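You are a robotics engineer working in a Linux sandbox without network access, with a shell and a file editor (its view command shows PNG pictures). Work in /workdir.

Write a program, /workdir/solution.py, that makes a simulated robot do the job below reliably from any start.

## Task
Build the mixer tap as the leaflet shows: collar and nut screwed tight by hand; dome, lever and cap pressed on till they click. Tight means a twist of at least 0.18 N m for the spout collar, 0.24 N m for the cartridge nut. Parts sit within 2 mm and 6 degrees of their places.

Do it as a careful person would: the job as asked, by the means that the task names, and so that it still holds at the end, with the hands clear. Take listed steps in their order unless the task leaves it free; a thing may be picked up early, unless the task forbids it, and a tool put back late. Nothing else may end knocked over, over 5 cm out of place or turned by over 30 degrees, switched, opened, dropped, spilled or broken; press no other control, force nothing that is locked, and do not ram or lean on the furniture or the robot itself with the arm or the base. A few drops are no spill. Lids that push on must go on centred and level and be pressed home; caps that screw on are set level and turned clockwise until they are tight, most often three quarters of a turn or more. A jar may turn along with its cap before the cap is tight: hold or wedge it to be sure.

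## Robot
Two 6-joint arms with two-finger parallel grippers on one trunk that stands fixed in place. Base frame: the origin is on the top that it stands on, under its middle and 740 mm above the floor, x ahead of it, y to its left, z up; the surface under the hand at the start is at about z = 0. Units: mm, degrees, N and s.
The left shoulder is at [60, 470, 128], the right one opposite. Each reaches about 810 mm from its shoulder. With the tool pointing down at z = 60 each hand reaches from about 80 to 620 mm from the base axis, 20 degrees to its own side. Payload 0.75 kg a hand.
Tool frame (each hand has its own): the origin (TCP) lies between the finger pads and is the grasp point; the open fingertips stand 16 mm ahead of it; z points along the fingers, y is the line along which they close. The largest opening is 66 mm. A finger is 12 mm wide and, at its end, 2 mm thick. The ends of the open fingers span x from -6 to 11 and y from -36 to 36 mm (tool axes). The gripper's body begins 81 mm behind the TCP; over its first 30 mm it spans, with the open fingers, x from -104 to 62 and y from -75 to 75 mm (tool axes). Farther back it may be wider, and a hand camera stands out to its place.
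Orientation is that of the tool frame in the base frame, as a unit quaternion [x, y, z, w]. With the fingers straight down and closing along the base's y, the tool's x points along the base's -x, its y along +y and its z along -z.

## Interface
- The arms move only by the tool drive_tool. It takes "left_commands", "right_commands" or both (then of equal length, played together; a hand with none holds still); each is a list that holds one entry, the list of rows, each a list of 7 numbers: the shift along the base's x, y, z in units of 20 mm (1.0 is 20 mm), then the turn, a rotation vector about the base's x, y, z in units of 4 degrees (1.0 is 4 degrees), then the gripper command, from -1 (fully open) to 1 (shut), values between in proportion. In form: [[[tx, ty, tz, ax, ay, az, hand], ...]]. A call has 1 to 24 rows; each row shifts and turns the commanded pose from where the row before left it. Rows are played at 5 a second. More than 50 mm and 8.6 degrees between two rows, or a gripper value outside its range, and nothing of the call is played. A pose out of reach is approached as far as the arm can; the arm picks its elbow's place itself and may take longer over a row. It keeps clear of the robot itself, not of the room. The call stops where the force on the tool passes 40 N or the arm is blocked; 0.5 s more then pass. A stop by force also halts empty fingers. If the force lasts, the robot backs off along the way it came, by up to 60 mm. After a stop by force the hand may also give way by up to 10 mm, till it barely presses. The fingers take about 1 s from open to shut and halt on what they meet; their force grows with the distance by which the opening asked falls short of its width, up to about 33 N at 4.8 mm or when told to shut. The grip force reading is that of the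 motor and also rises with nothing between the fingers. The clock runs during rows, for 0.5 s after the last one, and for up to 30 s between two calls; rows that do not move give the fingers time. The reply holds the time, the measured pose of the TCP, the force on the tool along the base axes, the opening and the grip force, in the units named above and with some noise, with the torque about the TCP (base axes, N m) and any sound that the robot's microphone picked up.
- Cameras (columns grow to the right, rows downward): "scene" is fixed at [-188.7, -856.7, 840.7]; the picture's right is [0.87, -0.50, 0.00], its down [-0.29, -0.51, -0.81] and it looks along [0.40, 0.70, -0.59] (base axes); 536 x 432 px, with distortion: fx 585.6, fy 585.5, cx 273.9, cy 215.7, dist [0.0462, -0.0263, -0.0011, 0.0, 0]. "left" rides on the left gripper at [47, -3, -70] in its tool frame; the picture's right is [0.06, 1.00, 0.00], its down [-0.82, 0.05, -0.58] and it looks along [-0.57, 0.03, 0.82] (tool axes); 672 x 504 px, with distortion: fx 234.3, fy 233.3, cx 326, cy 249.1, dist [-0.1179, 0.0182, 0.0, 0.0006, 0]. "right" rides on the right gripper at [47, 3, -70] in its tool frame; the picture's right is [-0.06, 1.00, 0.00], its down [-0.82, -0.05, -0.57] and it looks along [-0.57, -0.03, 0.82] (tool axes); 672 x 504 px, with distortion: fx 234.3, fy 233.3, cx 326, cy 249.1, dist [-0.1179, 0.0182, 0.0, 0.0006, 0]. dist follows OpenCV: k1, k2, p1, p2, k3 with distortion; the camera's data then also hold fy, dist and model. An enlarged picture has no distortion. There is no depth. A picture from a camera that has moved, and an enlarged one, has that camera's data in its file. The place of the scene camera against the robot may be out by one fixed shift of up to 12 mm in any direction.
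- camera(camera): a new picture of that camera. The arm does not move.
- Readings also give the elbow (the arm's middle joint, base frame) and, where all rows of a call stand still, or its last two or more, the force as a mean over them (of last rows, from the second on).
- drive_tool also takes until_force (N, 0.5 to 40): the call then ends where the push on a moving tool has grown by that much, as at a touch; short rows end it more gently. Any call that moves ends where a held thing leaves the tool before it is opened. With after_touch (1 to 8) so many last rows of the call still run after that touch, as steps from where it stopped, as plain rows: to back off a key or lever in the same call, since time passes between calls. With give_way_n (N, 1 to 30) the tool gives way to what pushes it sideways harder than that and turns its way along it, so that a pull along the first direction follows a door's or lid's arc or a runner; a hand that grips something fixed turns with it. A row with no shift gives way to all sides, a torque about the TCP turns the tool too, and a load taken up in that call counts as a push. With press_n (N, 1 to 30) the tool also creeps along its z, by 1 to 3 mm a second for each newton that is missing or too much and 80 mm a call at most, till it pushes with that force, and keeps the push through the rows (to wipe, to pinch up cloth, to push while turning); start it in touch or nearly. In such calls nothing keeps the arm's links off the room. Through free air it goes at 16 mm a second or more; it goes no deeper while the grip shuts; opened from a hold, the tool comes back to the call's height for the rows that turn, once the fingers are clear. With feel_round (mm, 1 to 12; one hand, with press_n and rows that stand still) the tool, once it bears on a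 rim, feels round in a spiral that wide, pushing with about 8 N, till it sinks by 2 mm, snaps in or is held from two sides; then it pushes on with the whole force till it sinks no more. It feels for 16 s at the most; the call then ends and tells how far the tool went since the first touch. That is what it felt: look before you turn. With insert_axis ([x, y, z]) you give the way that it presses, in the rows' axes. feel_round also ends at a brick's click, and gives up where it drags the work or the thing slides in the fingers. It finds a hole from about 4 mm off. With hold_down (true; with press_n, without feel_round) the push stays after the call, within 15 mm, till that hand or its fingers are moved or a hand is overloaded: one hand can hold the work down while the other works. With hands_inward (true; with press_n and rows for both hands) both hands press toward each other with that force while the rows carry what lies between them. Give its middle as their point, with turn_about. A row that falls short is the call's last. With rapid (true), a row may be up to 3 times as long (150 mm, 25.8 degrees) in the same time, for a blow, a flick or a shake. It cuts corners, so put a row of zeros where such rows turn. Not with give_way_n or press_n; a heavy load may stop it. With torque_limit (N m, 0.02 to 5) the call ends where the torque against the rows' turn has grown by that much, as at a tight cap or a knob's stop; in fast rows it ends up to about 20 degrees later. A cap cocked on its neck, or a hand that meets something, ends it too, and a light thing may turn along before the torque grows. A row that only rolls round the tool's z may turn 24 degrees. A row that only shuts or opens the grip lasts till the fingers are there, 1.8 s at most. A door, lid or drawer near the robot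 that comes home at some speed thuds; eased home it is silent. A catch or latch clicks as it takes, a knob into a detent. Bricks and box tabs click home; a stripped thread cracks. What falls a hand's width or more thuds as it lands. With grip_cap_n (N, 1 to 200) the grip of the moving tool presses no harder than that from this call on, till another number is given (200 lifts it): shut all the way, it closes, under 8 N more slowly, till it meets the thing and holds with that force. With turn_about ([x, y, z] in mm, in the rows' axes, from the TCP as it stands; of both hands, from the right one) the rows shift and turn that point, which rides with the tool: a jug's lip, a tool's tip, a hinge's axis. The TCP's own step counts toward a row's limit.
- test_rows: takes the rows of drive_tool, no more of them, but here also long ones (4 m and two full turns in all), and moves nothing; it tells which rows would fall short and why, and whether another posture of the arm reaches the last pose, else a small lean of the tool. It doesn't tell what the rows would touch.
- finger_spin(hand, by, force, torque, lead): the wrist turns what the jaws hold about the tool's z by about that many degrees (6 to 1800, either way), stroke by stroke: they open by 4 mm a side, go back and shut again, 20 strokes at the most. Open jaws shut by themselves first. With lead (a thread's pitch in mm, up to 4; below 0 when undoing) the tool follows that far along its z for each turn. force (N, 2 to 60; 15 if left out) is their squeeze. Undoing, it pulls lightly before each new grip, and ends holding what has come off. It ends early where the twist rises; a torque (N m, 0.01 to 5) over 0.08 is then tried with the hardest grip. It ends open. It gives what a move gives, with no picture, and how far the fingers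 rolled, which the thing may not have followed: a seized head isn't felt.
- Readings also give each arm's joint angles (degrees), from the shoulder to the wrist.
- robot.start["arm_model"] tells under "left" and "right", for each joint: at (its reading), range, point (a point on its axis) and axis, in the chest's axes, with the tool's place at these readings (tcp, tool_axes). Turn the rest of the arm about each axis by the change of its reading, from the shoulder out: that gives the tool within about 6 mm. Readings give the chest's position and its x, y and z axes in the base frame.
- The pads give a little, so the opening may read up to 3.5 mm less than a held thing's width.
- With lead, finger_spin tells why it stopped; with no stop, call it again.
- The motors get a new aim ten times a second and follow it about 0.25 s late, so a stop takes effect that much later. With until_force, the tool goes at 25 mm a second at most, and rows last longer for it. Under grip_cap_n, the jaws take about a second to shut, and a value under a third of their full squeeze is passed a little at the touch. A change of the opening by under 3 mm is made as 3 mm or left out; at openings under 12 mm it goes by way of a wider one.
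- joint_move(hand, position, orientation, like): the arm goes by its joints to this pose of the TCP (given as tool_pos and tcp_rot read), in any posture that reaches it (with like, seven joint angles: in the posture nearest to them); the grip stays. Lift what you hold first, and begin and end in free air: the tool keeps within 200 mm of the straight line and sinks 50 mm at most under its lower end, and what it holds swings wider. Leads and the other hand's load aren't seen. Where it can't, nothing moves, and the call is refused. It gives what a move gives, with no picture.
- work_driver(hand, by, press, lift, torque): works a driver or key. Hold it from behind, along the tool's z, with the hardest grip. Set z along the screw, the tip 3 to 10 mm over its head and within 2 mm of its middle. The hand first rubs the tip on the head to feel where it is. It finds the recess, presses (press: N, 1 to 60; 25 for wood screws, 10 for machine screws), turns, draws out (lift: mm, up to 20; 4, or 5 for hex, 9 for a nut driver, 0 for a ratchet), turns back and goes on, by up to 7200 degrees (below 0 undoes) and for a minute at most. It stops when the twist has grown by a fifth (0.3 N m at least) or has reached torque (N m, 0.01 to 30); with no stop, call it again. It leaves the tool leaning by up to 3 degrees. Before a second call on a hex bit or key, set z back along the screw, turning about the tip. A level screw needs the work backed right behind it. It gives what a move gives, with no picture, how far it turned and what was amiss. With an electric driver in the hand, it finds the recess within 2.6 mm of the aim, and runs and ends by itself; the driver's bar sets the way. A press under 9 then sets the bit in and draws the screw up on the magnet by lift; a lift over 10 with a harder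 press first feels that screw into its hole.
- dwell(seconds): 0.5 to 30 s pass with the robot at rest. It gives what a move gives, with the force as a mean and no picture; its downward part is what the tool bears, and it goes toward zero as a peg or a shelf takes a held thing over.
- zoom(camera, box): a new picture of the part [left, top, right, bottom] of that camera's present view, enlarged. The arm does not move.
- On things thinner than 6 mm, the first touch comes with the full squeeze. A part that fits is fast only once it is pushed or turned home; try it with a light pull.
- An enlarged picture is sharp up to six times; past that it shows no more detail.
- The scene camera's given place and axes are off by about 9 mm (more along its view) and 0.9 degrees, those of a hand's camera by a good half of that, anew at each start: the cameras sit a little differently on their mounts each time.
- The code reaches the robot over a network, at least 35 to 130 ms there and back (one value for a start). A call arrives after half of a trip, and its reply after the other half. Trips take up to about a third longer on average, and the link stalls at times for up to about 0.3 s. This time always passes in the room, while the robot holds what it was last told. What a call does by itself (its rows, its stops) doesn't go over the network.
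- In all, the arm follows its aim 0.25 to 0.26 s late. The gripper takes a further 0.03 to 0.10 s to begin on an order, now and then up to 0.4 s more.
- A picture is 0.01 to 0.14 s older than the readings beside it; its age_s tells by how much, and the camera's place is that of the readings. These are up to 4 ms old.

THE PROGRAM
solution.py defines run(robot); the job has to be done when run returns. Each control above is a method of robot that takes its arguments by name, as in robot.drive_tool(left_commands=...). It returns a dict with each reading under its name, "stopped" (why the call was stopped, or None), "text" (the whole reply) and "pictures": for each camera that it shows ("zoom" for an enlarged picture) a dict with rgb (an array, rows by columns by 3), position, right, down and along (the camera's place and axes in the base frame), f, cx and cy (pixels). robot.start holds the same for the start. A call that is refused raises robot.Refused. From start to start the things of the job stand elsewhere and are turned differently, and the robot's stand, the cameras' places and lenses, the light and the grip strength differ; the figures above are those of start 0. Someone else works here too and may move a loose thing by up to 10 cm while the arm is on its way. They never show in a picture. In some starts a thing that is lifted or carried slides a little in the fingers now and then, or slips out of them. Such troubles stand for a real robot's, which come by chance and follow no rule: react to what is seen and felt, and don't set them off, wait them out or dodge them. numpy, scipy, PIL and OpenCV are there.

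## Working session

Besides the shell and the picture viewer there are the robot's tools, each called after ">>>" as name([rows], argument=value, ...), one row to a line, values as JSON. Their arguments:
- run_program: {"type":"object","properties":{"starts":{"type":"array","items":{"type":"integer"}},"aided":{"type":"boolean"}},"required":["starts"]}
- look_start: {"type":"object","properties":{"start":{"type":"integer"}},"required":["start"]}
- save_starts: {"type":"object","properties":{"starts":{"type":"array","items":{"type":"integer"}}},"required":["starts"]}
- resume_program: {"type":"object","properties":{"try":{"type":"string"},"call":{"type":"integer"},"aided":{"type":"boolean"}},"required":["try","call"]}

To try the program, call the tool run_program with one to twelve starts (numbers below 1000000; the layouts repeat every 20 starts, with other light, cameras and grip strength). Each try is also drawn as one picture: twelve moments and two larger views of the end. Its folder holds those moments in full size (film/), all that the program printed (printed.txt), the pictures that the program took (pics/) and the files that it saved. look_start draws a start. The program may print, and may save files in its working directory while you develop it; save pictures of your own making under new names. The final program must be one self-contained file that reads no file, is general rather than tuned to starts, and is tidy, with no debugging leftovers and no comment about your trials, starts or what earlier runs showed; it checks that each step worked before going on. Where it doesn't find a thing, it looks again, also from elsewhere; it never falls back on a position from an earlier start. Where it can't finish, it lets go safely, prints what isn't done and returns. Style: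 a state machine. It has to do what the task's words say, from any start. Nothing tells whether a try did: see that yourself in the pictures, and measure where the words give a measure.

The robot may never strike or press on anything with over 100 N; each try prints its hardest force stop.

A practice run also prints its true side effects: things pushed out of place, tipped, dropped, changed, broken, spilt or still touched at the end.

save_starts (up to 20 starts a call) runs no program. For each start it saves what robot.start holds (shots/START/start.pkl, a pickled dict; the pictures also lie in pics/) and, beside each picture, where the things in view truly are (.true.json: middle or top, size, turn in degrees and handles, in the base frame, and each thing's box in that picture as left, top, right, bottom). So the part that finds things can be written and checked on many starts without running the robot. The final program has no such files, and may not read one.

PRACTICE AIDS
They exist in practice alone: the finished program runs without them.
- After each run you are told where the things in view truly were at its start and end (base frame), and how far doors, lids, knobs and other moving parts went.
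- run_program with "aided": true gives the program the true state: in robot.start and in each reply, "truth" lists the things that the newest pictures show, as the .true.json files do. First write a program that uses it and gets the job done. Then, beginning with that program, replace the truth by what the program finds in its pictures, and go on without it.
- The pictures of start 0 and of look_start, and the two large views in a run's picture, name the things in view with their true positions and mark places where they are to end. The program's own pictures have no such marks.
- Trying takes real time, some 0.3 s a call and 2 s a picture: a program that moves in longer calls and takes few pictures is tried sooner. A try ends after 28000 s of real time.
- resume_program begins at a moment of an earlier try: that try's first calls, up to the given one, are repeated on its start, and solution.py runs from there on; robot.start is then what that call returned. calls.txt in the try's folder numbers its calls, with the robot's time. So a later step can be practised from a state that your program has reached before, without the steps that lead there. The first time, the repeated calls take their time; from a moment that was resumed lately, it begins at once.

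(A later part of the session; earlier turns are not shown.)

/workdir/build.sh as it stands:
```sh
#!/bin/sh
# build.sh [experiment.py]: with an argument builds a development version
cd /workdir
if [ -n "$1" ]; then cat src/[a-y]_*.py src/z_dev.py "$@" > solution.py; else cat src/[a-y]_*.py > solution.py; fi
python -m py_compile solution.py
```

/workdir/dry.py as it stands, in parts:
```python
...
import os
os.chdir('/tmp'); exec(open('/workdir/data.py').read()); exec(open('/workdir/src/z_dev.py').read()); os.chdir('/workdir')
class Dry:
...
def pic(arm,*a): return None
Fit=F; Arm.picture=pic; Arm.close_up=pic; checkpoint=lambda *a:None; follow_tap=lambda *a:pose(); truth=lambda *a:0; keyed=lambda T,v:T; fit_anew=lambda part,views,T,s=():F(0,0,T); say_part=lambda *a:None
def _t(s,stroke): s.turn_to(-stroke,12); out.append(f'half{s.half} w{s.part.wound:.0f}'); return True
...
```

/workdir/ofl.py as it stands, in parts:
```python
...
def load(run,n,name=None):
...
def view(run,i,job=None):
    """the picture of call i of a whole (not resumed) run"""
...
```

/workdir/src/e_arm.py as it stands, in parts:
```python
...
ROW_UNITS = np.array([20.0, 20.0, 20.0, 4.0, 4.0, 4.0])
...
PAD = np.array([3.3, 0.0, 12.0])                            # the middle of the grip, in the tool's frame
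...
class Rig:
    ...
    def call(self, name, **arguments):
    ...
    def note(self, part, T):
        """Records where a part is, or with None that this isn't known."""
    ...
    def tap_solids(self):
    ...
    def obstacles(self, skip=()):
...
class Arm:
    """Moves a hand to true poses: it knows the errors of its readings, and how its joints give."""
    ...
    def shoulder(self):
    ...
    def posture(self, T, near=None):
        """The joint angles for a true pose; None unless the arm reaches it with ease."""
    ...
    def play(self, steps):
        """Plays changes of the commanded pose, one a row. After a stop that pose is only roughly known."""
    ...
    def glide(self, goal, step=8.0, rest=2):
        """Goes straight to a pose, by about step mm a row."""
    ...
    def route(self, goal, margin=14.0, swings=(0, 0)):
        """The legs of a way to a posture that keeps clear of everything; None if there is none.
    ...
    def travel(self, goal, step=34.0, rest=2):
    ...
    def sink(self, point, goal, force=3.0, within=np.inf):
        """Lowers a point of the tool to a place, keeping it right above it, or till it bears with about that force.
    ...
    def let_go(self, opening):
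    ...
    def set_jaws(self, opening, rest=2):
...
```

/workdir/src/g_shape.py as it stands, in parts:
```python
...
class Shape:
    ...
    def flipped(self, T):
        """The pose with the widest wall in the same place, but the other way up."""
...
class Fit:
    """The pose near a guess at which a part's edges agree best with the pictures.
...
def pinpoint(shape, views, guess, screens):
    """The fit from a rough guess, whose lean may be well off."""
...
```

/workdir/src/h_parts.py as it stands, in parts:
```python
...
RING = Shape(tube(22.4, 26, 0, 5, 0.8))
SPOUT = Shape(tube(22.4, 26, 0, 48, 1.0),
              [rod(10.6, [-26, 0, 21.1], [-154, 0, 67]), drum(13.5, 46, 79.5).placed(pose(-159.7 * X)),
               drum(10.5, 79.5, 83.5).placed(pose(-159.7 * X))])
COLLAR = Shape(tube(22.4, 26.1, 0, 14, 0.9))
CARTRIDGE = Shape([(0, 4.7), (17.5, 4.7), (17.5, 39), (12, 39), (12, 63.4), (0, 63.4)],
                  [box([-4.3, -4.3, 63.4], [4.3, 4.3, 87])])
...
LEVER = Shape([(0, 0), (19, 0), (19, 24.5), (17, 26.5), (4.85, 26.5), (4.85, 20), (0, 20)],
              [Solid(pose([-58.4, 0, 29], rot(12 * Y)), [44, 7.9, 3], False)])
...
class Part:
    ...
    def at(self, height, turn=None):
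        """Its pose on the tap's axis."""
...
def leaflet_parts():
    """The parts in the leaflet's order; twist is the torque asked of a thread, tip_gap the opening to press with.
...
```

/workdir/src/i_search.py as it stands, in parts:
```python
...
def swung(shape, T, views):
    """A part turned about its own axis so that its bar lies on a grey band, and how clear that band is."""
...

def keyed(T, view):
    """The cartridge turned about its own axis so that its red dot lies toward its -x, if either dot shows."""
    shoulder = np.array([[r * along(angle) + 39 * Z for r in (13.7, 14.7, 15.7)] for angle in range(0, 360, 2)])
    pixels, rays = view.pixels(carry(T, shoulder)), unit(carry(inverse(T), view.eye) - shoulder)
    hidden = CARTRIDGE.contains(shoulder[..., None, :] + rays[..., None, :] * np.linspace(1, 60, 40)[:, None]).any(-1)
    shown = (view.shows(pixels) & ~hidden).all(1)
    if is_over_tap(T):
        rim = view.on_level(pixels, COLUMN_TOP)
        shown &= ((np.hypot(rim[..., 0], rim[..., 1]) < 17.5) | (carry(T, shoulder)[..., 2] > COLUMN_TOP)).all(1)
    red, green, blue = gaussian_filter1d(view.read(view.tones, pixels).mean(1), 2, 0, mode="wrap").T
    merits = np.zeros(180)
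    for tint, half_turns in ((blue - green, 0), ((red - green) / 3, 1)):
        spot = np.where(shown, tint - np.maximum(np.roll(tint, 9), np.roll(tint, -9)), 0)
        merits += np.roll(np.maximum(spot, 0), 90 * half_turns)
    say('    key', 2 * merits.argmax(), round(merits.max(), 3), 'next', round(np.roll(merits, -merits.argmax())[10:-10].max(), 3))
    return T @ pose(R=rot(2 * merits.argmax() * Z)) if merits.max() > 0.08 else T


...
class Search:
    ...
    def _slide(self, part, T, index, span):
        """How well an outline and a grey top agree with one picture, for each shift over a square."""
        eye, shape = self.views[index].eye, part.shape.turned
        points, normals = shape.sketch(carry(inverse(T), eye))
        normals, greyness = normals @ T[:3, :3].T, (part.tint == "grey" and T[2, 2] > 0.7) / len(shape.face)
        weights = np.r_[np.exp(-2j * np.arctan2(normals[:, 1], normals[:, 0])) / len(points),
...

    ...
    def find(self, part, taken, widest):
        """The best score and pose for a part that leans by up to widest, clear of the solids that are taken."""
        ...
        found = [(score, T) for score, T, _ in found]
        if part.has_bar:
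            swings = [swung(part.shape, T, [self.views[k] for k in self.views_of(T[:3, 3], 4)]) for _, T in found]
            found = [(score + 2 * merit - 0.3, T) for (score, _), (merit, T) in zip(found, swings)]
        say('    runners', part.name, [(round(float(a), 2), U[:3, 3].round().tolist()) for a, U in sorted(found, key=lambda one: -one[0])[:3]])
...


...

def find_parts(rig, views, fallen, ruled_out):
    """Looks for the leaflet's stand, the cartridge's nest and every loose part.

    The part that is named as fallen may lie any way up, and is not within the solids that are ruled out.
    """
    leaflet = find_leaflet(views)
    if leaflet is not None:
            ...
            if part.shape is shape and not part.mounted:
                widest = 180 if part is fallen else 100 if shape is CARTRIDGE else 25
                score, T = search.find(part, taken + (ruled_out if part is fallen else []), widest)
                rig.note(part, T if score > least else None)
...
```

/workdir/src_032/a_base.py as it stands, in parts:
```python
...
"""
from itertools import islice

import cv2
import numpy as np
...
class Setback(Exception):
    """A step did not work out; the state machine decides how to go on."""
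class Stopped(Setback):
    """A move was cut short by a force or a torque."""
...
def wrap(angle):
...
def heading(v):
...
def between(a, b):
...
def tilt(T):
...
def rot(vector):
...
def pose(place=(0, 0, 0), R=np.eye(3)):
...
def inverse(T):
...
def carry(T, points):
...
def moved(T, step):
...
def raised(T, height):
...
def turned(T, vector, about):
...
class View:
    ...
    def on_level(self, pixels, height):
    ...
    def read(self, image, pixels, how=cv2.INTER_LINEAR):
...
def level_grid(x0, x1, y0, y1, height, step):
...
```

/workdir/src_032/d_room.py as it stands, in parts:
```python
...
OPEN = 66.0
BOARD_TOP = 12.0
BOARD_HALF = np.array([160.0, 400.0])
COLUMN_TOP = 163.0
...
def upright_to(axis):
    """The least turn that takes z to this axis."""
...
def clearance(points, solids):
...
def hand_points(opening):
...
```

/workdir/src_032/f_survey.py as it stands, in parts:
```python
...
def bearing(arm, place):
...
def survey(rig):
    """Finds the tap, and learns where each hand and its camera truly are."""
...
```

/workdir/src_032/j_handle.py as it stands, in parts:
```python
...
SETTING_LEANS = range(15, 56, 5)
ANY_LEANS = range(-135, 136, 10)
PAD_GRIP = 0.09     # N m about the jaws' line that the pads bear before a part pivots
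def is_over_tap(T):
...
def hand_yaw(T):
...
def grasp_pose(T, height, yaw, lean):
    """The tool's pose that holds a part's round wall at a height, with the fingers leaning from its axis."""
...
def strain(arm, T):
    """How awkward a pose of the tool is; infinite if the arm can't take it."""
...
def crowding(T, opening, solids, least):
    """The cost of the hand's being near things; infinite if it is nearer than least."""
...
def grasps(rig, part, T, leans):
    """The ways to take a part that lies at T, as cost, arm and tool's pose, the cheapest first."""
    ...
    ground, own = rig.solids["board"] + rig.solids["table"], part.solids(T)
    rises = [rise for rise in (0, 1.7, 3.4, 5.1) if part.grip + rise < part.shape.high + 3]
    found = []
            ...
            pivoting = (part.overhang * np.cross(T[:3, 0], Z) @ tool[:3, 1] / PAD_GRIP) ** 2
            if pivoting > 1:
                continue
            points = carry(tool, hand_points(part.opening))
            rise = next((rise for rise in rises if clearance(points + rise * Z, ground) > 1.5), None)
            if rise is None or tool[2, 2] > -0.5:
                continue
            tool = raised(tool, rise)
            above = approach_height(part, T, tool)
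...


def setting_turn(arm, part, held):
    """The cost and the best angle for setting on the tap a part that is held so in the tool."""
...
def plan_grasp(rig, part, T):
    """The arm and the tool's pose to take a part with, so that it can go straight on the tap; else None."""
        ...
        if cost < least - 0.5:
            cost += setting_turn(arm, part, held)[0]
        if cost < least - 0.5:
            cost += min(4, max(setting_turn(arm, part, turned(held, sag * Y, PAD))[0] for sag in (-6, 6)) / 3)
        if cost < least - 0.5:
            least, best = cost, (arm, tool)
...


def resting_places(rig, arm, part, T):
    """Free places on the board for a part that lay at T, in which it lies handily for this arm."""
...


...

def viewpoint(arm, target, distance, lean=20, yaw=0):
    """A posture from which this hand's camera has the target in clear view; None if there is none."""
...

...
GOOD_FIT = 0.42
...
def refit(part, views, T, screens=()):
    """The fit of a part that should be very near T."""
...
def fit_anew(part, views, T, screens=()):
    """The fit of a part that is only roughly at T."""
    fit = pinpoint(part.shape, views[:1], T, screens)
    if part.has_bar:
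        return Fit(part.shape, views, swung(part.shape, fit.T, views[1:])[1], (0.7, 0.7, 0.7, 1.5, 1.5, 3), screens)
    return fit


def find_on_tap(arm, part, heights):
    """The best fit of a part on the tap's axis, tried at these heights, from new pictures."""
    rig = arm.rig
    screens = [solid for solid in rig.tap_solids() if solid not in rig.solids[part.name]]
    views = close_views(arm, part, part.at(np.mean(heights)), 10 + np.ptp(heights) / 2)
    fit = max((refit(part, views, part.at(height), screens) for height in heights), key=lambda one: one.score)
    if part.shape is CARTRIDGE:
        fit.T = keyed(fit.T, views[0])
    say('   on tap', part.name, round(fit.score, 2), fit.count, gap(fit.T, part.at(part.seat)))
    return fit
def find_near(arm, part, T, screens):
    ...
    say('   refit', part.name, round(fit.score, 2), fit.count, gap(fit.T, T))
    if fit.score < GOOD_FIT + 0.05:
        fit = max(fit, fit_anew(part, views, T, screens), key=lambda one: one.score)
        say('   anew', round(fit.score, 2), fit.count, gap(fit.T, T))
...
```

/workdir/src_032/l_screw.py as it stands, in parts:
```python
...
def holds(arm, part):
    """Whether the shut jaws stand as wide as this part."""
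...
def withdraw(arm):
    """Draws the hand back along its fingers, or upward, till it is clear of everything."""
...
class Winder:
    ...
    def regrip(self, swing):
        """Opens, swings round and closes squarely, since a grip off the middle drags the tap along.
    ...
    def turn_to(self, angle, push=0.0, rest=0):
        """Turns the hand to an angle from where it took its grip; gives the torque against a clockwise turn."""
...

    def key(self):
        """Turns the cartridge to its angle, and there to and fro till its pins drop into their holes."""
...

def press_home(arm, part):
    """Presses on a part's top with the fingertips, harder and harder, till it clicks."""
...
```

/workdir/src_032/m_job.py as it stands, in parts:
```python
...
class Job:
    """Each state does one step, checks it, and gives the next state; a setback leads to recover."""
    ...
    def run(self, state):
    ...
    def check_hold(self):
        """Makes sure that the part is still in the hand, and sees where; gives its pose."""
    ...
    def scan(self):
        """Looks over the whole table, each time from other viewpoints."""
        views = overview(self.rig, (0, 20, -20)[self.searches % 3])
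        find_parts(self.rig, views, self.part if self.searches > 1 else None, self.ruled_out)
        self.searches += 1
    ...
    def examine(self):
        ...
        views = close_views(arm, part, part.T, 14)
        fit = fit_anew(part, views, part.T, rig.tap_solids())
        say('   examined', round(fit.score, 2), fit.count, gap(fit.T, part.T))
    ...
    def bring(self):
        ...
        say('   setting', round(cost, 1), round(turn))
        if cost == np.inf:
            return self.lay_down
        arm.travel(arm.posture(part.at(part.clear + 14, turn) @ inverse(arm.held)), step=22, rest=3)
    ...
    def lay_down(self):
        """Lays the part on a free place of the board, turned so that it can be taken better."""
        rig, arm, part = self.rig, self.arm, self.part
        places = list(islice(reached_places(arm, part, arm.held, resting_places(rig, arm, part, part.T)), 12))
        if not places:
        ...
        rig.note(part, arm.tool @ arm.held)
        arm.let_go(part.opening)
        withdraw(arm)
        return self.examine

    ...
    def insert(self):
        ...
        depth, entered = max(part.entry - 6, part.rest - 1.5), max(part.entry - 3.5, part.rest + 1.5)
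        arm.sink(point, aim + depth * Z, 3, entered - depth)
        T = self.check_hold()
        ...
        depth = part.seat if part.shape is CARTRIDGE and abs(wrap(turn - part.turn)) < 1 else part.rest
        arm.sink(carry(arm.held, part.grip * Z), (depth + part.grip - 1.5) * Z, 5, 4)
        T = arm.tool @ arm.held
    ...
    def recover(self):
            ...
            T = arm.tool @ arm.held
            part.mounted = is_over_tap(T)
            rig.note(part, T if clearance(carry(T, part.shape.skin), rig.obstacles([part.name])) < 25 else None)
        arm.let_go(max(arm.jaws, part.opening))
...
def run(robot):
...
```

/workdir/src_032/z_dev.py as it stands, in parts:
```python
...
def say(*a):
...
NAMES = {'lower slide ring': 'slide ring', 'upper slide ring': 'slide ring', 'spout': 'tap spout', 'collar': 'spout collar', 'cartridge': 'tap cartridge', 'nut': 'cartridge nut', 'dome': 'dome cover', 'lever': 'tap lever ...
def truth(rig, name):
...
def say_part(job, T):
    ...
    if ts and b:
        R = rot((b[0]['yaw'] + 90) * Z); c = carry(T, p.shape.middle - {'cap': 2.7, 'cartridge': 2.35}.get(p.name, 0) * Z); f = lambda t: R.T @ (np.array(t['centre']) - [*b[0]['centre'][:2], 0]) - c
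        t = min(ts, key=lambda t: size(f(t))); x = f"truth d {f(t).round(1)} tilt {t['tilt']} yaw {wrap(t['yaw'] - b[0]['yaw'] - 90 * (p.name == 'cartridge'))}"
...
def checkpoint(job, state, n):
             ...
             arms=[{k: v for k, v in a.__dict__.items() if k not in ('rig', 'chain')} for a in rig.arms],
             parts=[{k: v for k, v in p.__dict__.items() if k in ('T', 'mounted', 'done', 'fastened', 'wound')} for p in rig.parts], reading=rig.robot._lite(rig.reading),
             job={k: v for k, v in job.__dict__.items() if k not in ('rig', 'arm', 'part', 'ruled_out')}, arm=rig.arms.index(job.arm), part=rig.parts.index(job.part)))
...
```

```bash
cd /workdir && python - <<'EOF'
def sub(f,a,b,n=1):
    s=open(f).read(); assert s.count(a)>=1,(f,a); open(f,'w').write(s.replace(a,b) if n==0 else s.replace(a,b,n))
f='src/i_search.py'
sub(f,"""    if is_over_tap(T):
        rim = view.on_level(pixels, COLUMN_TOP)
        shown &= ((np.hypot(rim[..., 0], rim[..., 1]) < 17.5) | (carry(T, shoulder)[..., 2] > COLUMN_TOP)).all(1)
""","")
sub(f,"def keyed(T, view):","def keyed(T, view, least=0.08):")
sub(f,"if merits.max() > 0.08 else T","if merits.max() > least else T")
sub(f,"""        if part.has_bar:
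            swings =""","""        if part.has_bar:
            found += [(score, part.shape.flipped(T)) for score, T in found if widest > 90]
            swings =""")
sub(f,'''def find_parts(rig, views, fallen, ruled_out):
    """Looks for the leaflet's stand, the cartridge's nest and every loose part.

    The part that is named as fallen may lie any way up, and is not within the solids that are ruled out.
    """''','''def find_parts(rig, views, ruled_out):
    """Looks for the leaflet's stand, the cartridge's nest and every loose part.

    A part that may have fallen can lie any way up, and is not within the solids that are ruled out.
    """''')
sub(f,"""                widest = 180 if part is fallen else 100 if shape is CARTRIDGE else 25
                score, T = search.find(part, taken + (ruled_out if part is fallen else []), widest)""",
"""                widest = 180 if part.fallen else 100 if shape is CARTRIDGE else 25
                score, T = search.find(part, taken + ruled_out * part.fallen, widest)""")
sub(f,'(part.tint == "grey" and T[2, 2] > 0.7)','(part.tint == "grey" and abs(T[2, 2]) > 0.7)')

f='src/l_screw.py'
s=open(f).read(); a=s.index("    def key(self):"); b=s.index("def press_home")
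s=s[:a]+'''    def feel_pins(self, angles):
        """Turns through these angles with a light push; tells whether the pins are in, and then centres their play."""
        for angle in angles:
            way, twist = np.sign(angle - self.angle), self.turn_to(angle, 6.0, 1)
            sunk = carry(self.start, PAD)[2] - carry(self.arm.tool, PAD)[2]
            if abs(twist) > 0.35 or sunk > 0.65 * (self.part.rest - self.part.seat):
                self.turn_to(angle + way * (-8 if abs(twist) > 0.35 else 2), 0.0, 1)
                return True
        return False

    def key(self):
        """Turns the cartridge to its angle and to and fro there, or else all round, till its pins drop in."""
        part, stroke, amiss = self.part, None, None
        while stroke is None or stroke != amiss:
            amiss = wrap(part.turn - heading(part.T[:3, 0]))
            stroke = np.clip(amiss, -2 * self.half + 24, 2 * self.half - 24)
            self.regrip(-stroke / 2)
            self.turn_to(stroke)
        if self.feel_pins(stroke + np.array([0, 0, 3, -3, 6, -6, 9, -9, 12, -12])):
            return
        for _ in range(int(180 / (self.half - 8)) + 1):
            self.regrip(self.half - 4)
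            if self.feel_pins(np.arange(0, 8 - 2 * self.half, -5)):
                return
        raise Setback("its pins do not find their holes")


'''+s[b:]
open(f,'w').write(s)

f='src/j_handle.py'
sub(f,"ANY_LEANS = range(-135, 136, 10)","ANY_LEANS = range(-130, 131, 10)")
sub(f,"""            if pivoting > 1:
                continue
            points = carry(tool, hand_points(part.opening))
            rise = next((rise for rise in rises if clearance(points + rise * Z, ground) > 1.5), None)
            if rise is None or tool[2, 2] > -0.5:
                continue
""","""            if pivoting > 1 or tool[2, 2] > -0.5:
                continue
            points = carry(tool, hand_points(part.opening))
            rise = next((rise for rise in rises if clearance(points + rise * Z, ground) > 1.5), None)
            if rise is None:
                continue
""")
sub(f,"""            cost += setting_turn(arm, part, held)[0]
        if cost < least - 0.5:
            cost += min(4, max(setting_turn(arm, part, turned(held, sag * Y, PAD))[0] for sag in (-6, 6)) / 3)
        if cost < least - 0.5:""","""            bar_hidden = part.shape is LEVER and held[0, 0] > -0.3
            cost += setting_turn(arm, part, held)[0] + 5 * bar_hidden
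        if cost < least - 0.5:
            cost += sum(min(2, setting_turn(arm, part, turned(held, sag * Y, PAD))[0] / 8) for sag in (-6, -3, 6))
        if cost < least - 0.5:""")
s=open(f).read(); a=s.index("def resting_places("); b=s.index("def viewpoint(")
s=s[:a]+'''def unhandiness(rig, part, T, solids):
    """The cost of the plainest grasp that takes a part from T straight to the tap."""
    costs, lying = [20.0], tilt(T) > 45
    for arm in rig.arms:
        if lying and part.has_bar and T[2, 1] * arm.shoulder[1] < 0:
            continue
        yaw = heading(T[:3, 2]) if lying else bearing(arm, T[:3, 3] * (not part.has_bar)) + heading(T[:3, 0]) * part.has_bar
        tool = grasp_pose(T, part.grip, yaw, 48 if lying else 28)
        cost = strain(arm, tool)
        costs.append(cost if cost == np.inf else cost + crowding(tool, part.opening, solids, 5))
    return min(costs)


def resting_places(rig, part):
    """Free places on the board for a part, upright or on its side, with their costs and the handiest first."""
    solids, places = rig.obstacles([part.name, "board", "table"]), []
    for up in [Y] + [-Y] * part.has_bar + [Z] * (part.shape is not SPOUT):
        for spot in level_grid(-120, 120, -360, 360, BOARD_TOP, 40).reshape(-1, 3):
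            for yaw in range(0, 360, 30) if clearance(spot + 10 * Z, solids) > 25 else ():
                place = pose(spot, rot(yaw * Z) @ upright_to(up).T)
                place = raised(place, BOARD_TOP - carry(place, part.shape.skin)[:, 2].min())
                points = carry(place, part.shape.skin)
                room = min(clearance(points, solids), 15 + (BOARD_HALF - np.abs(points[:, :2])).min())
                if room > 20:
                    places.append((unhandiness(rig, part, place, solids) + 100 / room, place))
    return sorted(places, key=lambda one: one[0])


def laying_ways(arm, part, held, places, most):
    """The cheapest ways to set down at one of these places a part that is held so, as cost and tool's pose."""
    solids, ways = arm.rig.obstacles([part.name]), []
    if not part.has_bar:
        held = held @ pose(R=rot((heading(-held[2]) - 90) * Z))
    for cost, place in places:
        tool = place @ inverse(held)
        if len(ways) == most and cost > ways[-1][0]:
            break
        cost += strain(arm, tool) if tool[2, 2] < -0.5 else np.inf
        if cost < np.inf:
            cost += crowding(tool, part.opening, solids, 1) + crowding(raised(tool, 30), part.opening, solids, 14)
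        if cost < np.inf and all(strain(arm, turned(raised(tool, 40), way * Z, place[:3, 3])) < np.inf for way in (-8, 8)):
            ways = sorted(ways + [(cost, tool)], key=lambda one: one[0])[:most]
    return ways


def plan_shift(rig, part):
    """The arm and the tool's pose to take a part with, so that it can be laid down more handily; else None."""
    places, least, best = resting_places(rig, part), np.inf, None
    for cost, arm, tool in grasps(rig, part, part.T, ANY_LEANS)[:30]:
        worthwhile = [one for one in places if one[0] < least - cost - 0.5]
        for further, _ in laying_ways(arm, part, inverse(tool) @ part.T, worthwhile, 1):
            if cost + further < least:
                least, best = cost + further, (arm, tool)
    return best


'''+s[b:]
open(f,'w').write(s)
sub(f,"""    fit = pinpoint(part.shape, views[:1], T, screens)
    if part.has_bar:
        return Fit(part.shape, views, swung(part.shape, fit.T, views[1:])[1], (0.7, 0.7, 0.7, 1.5, 1.5, 3), screens)
    return fit
""","""    fit = pinpoint(part.shape, views[:1], T, screens)
    if part.has_bar:
        return Fit(part.shape, views, swung(part.shape, fit.T, views[1:])[1], (0.7, 0.7, 0.7, 1.5, 1.5, 3), screens)
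    return fit


def fit_either_way(part, views, T, screens):
    \"\"\"The fit of a part that is roughly at T, or the other way up if it may have fallen.\"\"\"
    fit = fit_anew(part, views, T, screens)
    if part.fallen and part.shape not in (RING, COLLAR):
        other = fit_anew(part, views, part.shape.flipped(fit.T), screens)
        say('   either way', round(fit.score, 2), round(tilt(fit.T)), round(other.score, 2), round(tilt(other.T)))
        return max(fit, other, key=lambda one: one.score)
    return fit
""")
sub(f,"""    fit = max((refit(part, views, part.at(height), screens) for height in heights), key=lambda one: one.score)
    if part.shape is CARTRIDGE:
        fit.T = keyed(fit.T, views[0])
""","""    turn = heading(part.T[:3, 0]) if part.shape is CARTRIDGE else None
    fit = max((refit(part, views, part.at(height, turn), screens) for height in heights), key=lambda one: one.score)
    if part.shape is CARTRIDGE:
        fit.T = keyed(fit.T, views[0], 0.22)
""")
sub(f,"""    if fit.score < GOOD_FIT + 0.05:
        fit = max(fit, fit_anew(part, views, T, screens), key=lambda one: one.score)""","""    for other in (refit(part, views, fit.T @ pose(R=rot(turn * Z)), screens) for turn in (-8, 8) if part.has_bar):
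        fit = other if other.score > fit.score + 0.04 else fit
    if fit.score < GOOD_FIT + 0.05:
        fit = max(fit, fit_anew(part, views, T, screens), key=lambda one: one.score)""")

f='src/m_job.py'
sub(f,"find_parts(self.rig, views, self.part if self.searches > 1 else None, self.ruled_out)","self.part.fallen |= self.searches > 1\n        find_parts(self.rig, views, self.ruled_out)")
sub(f,"fit = fit_anew(part, views, part.T, rig.tap_solids())","fit = fit_either_way(part, views, part.T, rig.tap_solids())")
s=open(f).read(); a=s.index("        places = list(islice("); b=s.index("        arm.let_go(part.opening)\n        withdraw(arm)\n        return self.examine")
s=s[:a]+'''        tools = [tool for _, tool in laying_ways(arm, part, arm.held, resting_places(rig, part), 12)]
        as_new = next(one for one in leaflet_parts() if one.name == part.name)
        tools = [tool for tool in tools if arm.route(arm.posture(raised(tool, 22)), 6) is not None]
        if not tools:
            raise Setback("there is no place to lay it down")
        place = next((tool for tool in tools if plan_grasp(rig, as_new, tool @ arm.held) is not None), tools[0]) @ arm.held
        say('   place', place[:3, 3], place[:3, 2], place[:3, 0])
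        arm.travel(arm.posture(raised(place, 22) @ inverse(arm.held)), step=22, rest=2)
        self.check_hold()
        arm.glide(raised(place, 5) @ inverse(arm.held), 3)
        arm.sink(carry(arm.held, part.grip * Z), carry(place, part.grip * Z) - 0.5 * Z)
        rig.note(part, arm.tool @ arm.held)
        part.fallen, self.entries = True, 0
'''+s[b:]
open(f,'w').write(s)
sub(f,"        if cost == np.inf:\n            return self.lay_down","        if cost == np.inf or self.entries > 3:\n            return self.lay_down")
sub(f,"arm.sink(point, aim + depth * Z, 3, entered - depth)","arm.sink(point, aim + depth * Z, part.push, entered - depth)")
sub(f,"(depth + part.grip - 1.5) * Z, 5, 4)","(depth + part.grip - 1.5) * Z, max(5, part.push), 4)")
sub(f,"            part.mounted = is_over_tap(T)\n","            part.fallen, part.mounted = True, is_over_tap(T)\n")
sub('src/a_base.py',"from itertools import islice\n\n","")
sub('src/z_dev.py',"{'cap': 2.7, 'cartridge': 2.35}","{'cartridge': 2.35}")
sub('src/z_dev.py',"('T', 'mounted', 'done', 'fastened', 'wound')","('T', 'mounted', 'done', 'fastened', 'wound', 'fallen')")
EOF
export OMP_NUM_THREADS=1 OPENBLAS_NUM_THREADS=1; cat > t44.py <<'EOF'
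"""dev: planning for fallen parts"""
exec(open('ofl.py').read())
def chain(job,T,label):
    rig,part=job.rig,job.part; out=[]; t=time.time()
    T=raised(T,BOARD_TOP-carry(T,part.shape.hull)[:,2].min())
    for k in range(3):
        rig.note(part,T); plan=None
        for part.grip,part.width,part.opening in part.holds:
            plan=plan_grasp(rig,part,T); direct=plan is not None
            plan=plan or plan_shift(rig,part)
            if plan: break
        if not plan: out.append('NO GRASP'); break
        arm,tool=plan; held=inverse(tool)@T; out.append(f"{arm.hand[0]}{hand_yaw(tool):.0f}/{between(tool[:3,2],-Z):.0f} J6={arm.posture(tool)[5]:.0f}")
        if direct: out.append(f'TAP c{setting_turn(arm,part,held)[0]:.1f}'); break
        rig.solids[part.name]=[]; ways=laying_ways(arm,part,held,resting_places(rig,part),12); new=next(one for one in leaflet_parts() if one.name==part.name)
        c,tl=next(((c,tl) for c,tl in ways if plan_grasp(rig,new,tl@held) is not None),ways[0]); T=tl@held
        out.append(f"LAY c{c:.1f} {T[:2,3].round()} tilt{tilt(T):.0f}")
    print(label,' -> '.join(out),f'{time.time()-t:.0f}s',flush=True)
if sys.argv[1]=='a':
    job,st=load('032_start115',328,'grasp'); chain(job,job.part.T,'cart115')
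    job,st=load('032_start104',652,'grasp')
    for xy in ((-145,-276),(40,-230)): chain(job,pose([*xy,0],rot(180*X)),'cap down')
    for yaw in (0,90,180): chain(job,pose([-40,-300,0],rot(yaw*Z)@rot(46*Y)),f'cap tilted {yaw}')
    cks=pickle.load(open('runs/032_start101/ck.pkl','rb'))
    for name in ('nut','dome'):
        k=[k for k in cks if k[1]=='grasp' and leaflet_parts()[pickle.loads(cks[k])['part']].name==name][0]; job,st=load('032_start101',*k); chain(job,pose(job.part.T[:3,3],rot(180*X)),name+' down')
else:
    cks=pickle.load(open('runs/032_start101/ck.pkl','rb'))
    k=[k for k in cks if k[1]=='grasp' and leaflet_parts()[pickle.loads(cks[k])['part']].name=='spout'][0]
    for side in (90,-90):
      for yaw in (0,50):
        job,st=load('032_start101',*k); chain(job,pose([100,170,0],rot(yaw*Z)@rot(side*X)),f'spout {side} {yaw}')
    k=[k for k in cks if k[1]=='grasp' and leaflet_parts()[pickle.loads(cks[k])['part']].name=='lever'][0]
    for lab,R in (('side',rot(90*X)),('side-',rot(-90*X)),('down',rot(7*Y)@rot(180*X)),('tilted',rot(-22*Y))):
      for yaw in (0,120):
        job,st=load('032_start101',*k); chain(job,pose([60,-230,0],rot(yaw*Z)@R),f'lever {lab} {yaw}')
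EOF
(python t44.py a > /tmp/a.txt 2>&1 & timeout 560 python t44.py b > /tmp/b.txt 2>&1; wait); cat /tmp/a.txt /tmp/b.txt | cut -c1-250
```

```text
cart115 r-25/11 J6=57 -> LAY c3.4 [ -80. -360.] tilt90 -> r120/45 J6=-33 -> TAP c0.6 63s
cap down NO GRASP 80s
cap down NO GRASP 78s
cap tilted 0 r-0/1 J6=31 -> TAP c0.3 3s
cap tilted 90 r90/6 J6=-49 -> TAP c0.0 4s
cap tilted 180 r-180/6 J6=-141 -> TAP c0.0 4s
nut down NO GRASP 59s
dome down r-45/50 J6=113 -> LAY c2.8 [ -80. -320.] tilt90 -> r-90/45 J6=42 -> TAP c0.6 59s
spout 90 0 l90/25 J6=120 -> LAY c5.5 [-40. 160.] tilt90 -> l60/46 J6=67 -> TAP c0.8 31s
spout 90 50 l-40/18 J6=-11 -> LAY c7.2 [-40. 160.] tilt90 -> l60/46 J6=67 -> TAP c0.8 35s
spout -90 0 l90/10 J6=122 -> LAY c7.0 [-120.  200.] tilt90 -> r-90/47 J6=124 -> TAP c0.9 37s
spout -90 50 l-40/10 J6=-9 -> LAY c10.2 [-120.  200.] tilt90 -> r-90/47 J6=124 -> TAP c0.9 36s
lever side 0 r90/30 J6=-68 -> LAY c4.7 [-80. 160.] tilt90 -> l-180/45 J6=-92 -> TAP c2.4 55s
lever side 120 r30/31 J6=22 -> LAY c5.6 [-80. 160.] tilt90 -> l-180/45 J6=-92 -> TAP c2.4 54s
lever side- 0 r90/30 J6=-64 -> LAY c2.7 [  40. -320.] tilt90 -> r-0/45 J6=-11 -> TAP c1.8 51s
lever side- 120 r-150/45 J6=-109 -> TAP c1.8 1s
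lever down 0 r-105/49 J6=64 -> LAY c4.7 [-80. 200.] tilt90 -> l60/45 J6=13 -> TAP c2.4 64s
lever down 120 NO GRASP 72s
lever tilted 0 r14/47 J6=113 -> TAP c1.1 5s
lever tilted 120 r148/45 J6=-149 -> TAP c0.4 5s
```

```bash
cd /workdir && python - <<'EOF'
def sub(f,a,b,n=1):
    s=open(f).read(); assert s.count(a)>=1,(f,a); open(f,'w').write(s.replace(a,b) if n==0 else s.replace(a,b,n))
sub('src/j_handle.py',"for rise in (0, 1.7, 3.4, 5.1) if part.grip + rise < part.shape.high + 3]","for rise in (0, 1.7, 3.4, 5.1, 6.8) if part.grip + rise * T[2, 2] < part.shape.high + 3]")
EOF
cat > exp/drops.py <<'EOF'
MOST_STEPS = 20
DROP = [None]
_play = Arm.play
def play(self, steps):
    k = DROP[0]
    if k is None or len(steps) < 6: return _play(self, steps)
    k = min(k, len(steps) - 2); DROP[0] = None
    rows = [[*(s / ROW_UNITS).tolist(), 1 if i < k else -1] for i, s in enumerate(steps[:k + 2])]
    for s in steps[:k + 2]: self.aim = moved(self.aim, s)
    self.rig.call('drive_tool', **{self.hand + '_commands': [rows]}); self.set_jaws(0, 4); self.sure_of_aim = False
    raise Stopped(f'dropped in row {k}')
Arm.play = play
def main(job, state):
    rig = job.rig; rng = np.random.default_rng(int(abs(rig.start['left_tool_pos'][0] * 977 + rig.start['right_tool_pos'][1] * 131)))
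    names = ['spout', 'lever', 'cap'] if rng.random() < 0.6 else ['cap', str(rng.choice(['nut', 'dome', 'cartridge'])), str(rng.choice(['lever', 'spout']))]
    job.survey(); job.scan()
    bring = Job.bring
    for name in names:
        part = next(p for p in rig.parts if p.name == name); first = [True]; result = ['FAILED']
        job.part, job.steps, job.setbacks, job.searches, job.entries = part, 0, 0, 1, 0
        def choose():
            if part.T is None: raise Setback('it was not found')
            return job.examine
        def bring_():
            if first[0]:
                first[0] = False; DROP[0] = int(rng.integers(7, 15))
                if setting_turn(job.arm, part, job.arm.held)[0] == np.inf: first[0] = True; DROP[0] = None
            return bring(job)
        bring_.__name__ = 'bring'
        def insert():
            result[0] = 'ok'; t = truth(rig, NAMES[name])
            if t and t[0]['tilt'] > 20: result[0] = 'WRONG WAY UP'
            return give_up
        def give_up():
            try:
                if job.arm.held is not None and holds(job.arm, part):
                    if name == names[-1]: return None
                    job.lay_down()
            except Setback as e:
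                say('giveup failed', e); job.arm.let_go(OPEN)
            part.fallen = False
            return None
        job.choose, job.bring, job.insert, job.give_up = choose, bring_, insert, give_up
        import io, contextlib
        with contextlib.redirect_stdout(io.StringIO()): job.run(job.choose)
        print(name, result[0], job.steps); say('RESULT', name, result[0], job.steps)
EOF
export OMP_NUM_THREADS=1 OPENBLAS_NUM_THREADS=1; sed -i 's/keyed=lambda T,v:T/keyed=lambda T,v,l=0:T/' dry.py; (timeout 550 python t44.py a > /tmp/a.txt 2>&1 & timeout 550 python dry.py 0 5 17 > /tmp/b.txt 2>&1; wait); cat /tmp/a.txt /tmp/b.txt | cut -c1-300
```

```text
cart115 r-25/11 J6=57 -> LAY c3.4 [ -80. -360.] tilt90 -> r120/45 J6=-33 -> TAP c0.6 63s
cap down r120/50 J6=-23 -> LAY c4.8 [-80. 200.] tilt90 -> l60/35 J6=57 -> TAP c1.1 99s
cap down r-15/50 J6=35 -> LAY c4.8 [-80. 200.] tilt90 -> l60/35 J6=57 -> TAP c1.1 99s
cap tilted 0 r-0/1 J6=31 -> TAP c0.3 5s
cap tilted 90 r90/6 J6=-49 -> TAP c0.0 5s
cap tilted 180 r-180/6 J6=-141 -> TAP c0.0 5s
nut down r75/50 J6=-104 -> LAY c2.8 [ -80. -320.] tilt90 -> r-90/45 J6=40 -> TAP c0.6 73s
dome down r-45/50 J6=113 -> LAY c2.8 [ -80. -320.] tilt90 -> r-90/45 J6=42 -> TAP c0.6 61s
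The tap is built.
0 779s cpu209 views10 lowe l15/25 c0.0 spou l-95/30 c0.7 uppe l15/25 c0.0 coll l2/25 c0.1 half58 w1112 cart r123/34 c0.7 nut r2/26 c0.2 half58 w1112 dome r60/23 c0.1 leve r30/28 c0.5 cap r-15/25 c0.2 straightened
The tap is built.
5 817s cpu226 views10 lowe l15/35 c0.2 spou l-80/40 c0.4 uppe l15/35 c0.1 coll r123/15 c0.0 half58 w1112 cart r2/19 cinf LAY[ -40. -320.] cart r-30/45 c2.9 nut r39/16 c0.2 half58 w1112 dome r52/13 c0.1 leve r25/18 c0.5 cap r45/15 c0.3 straightened
```

```bash
cd /workdir && ./build.sh exp/drops.py
```

```text
(no output)
```

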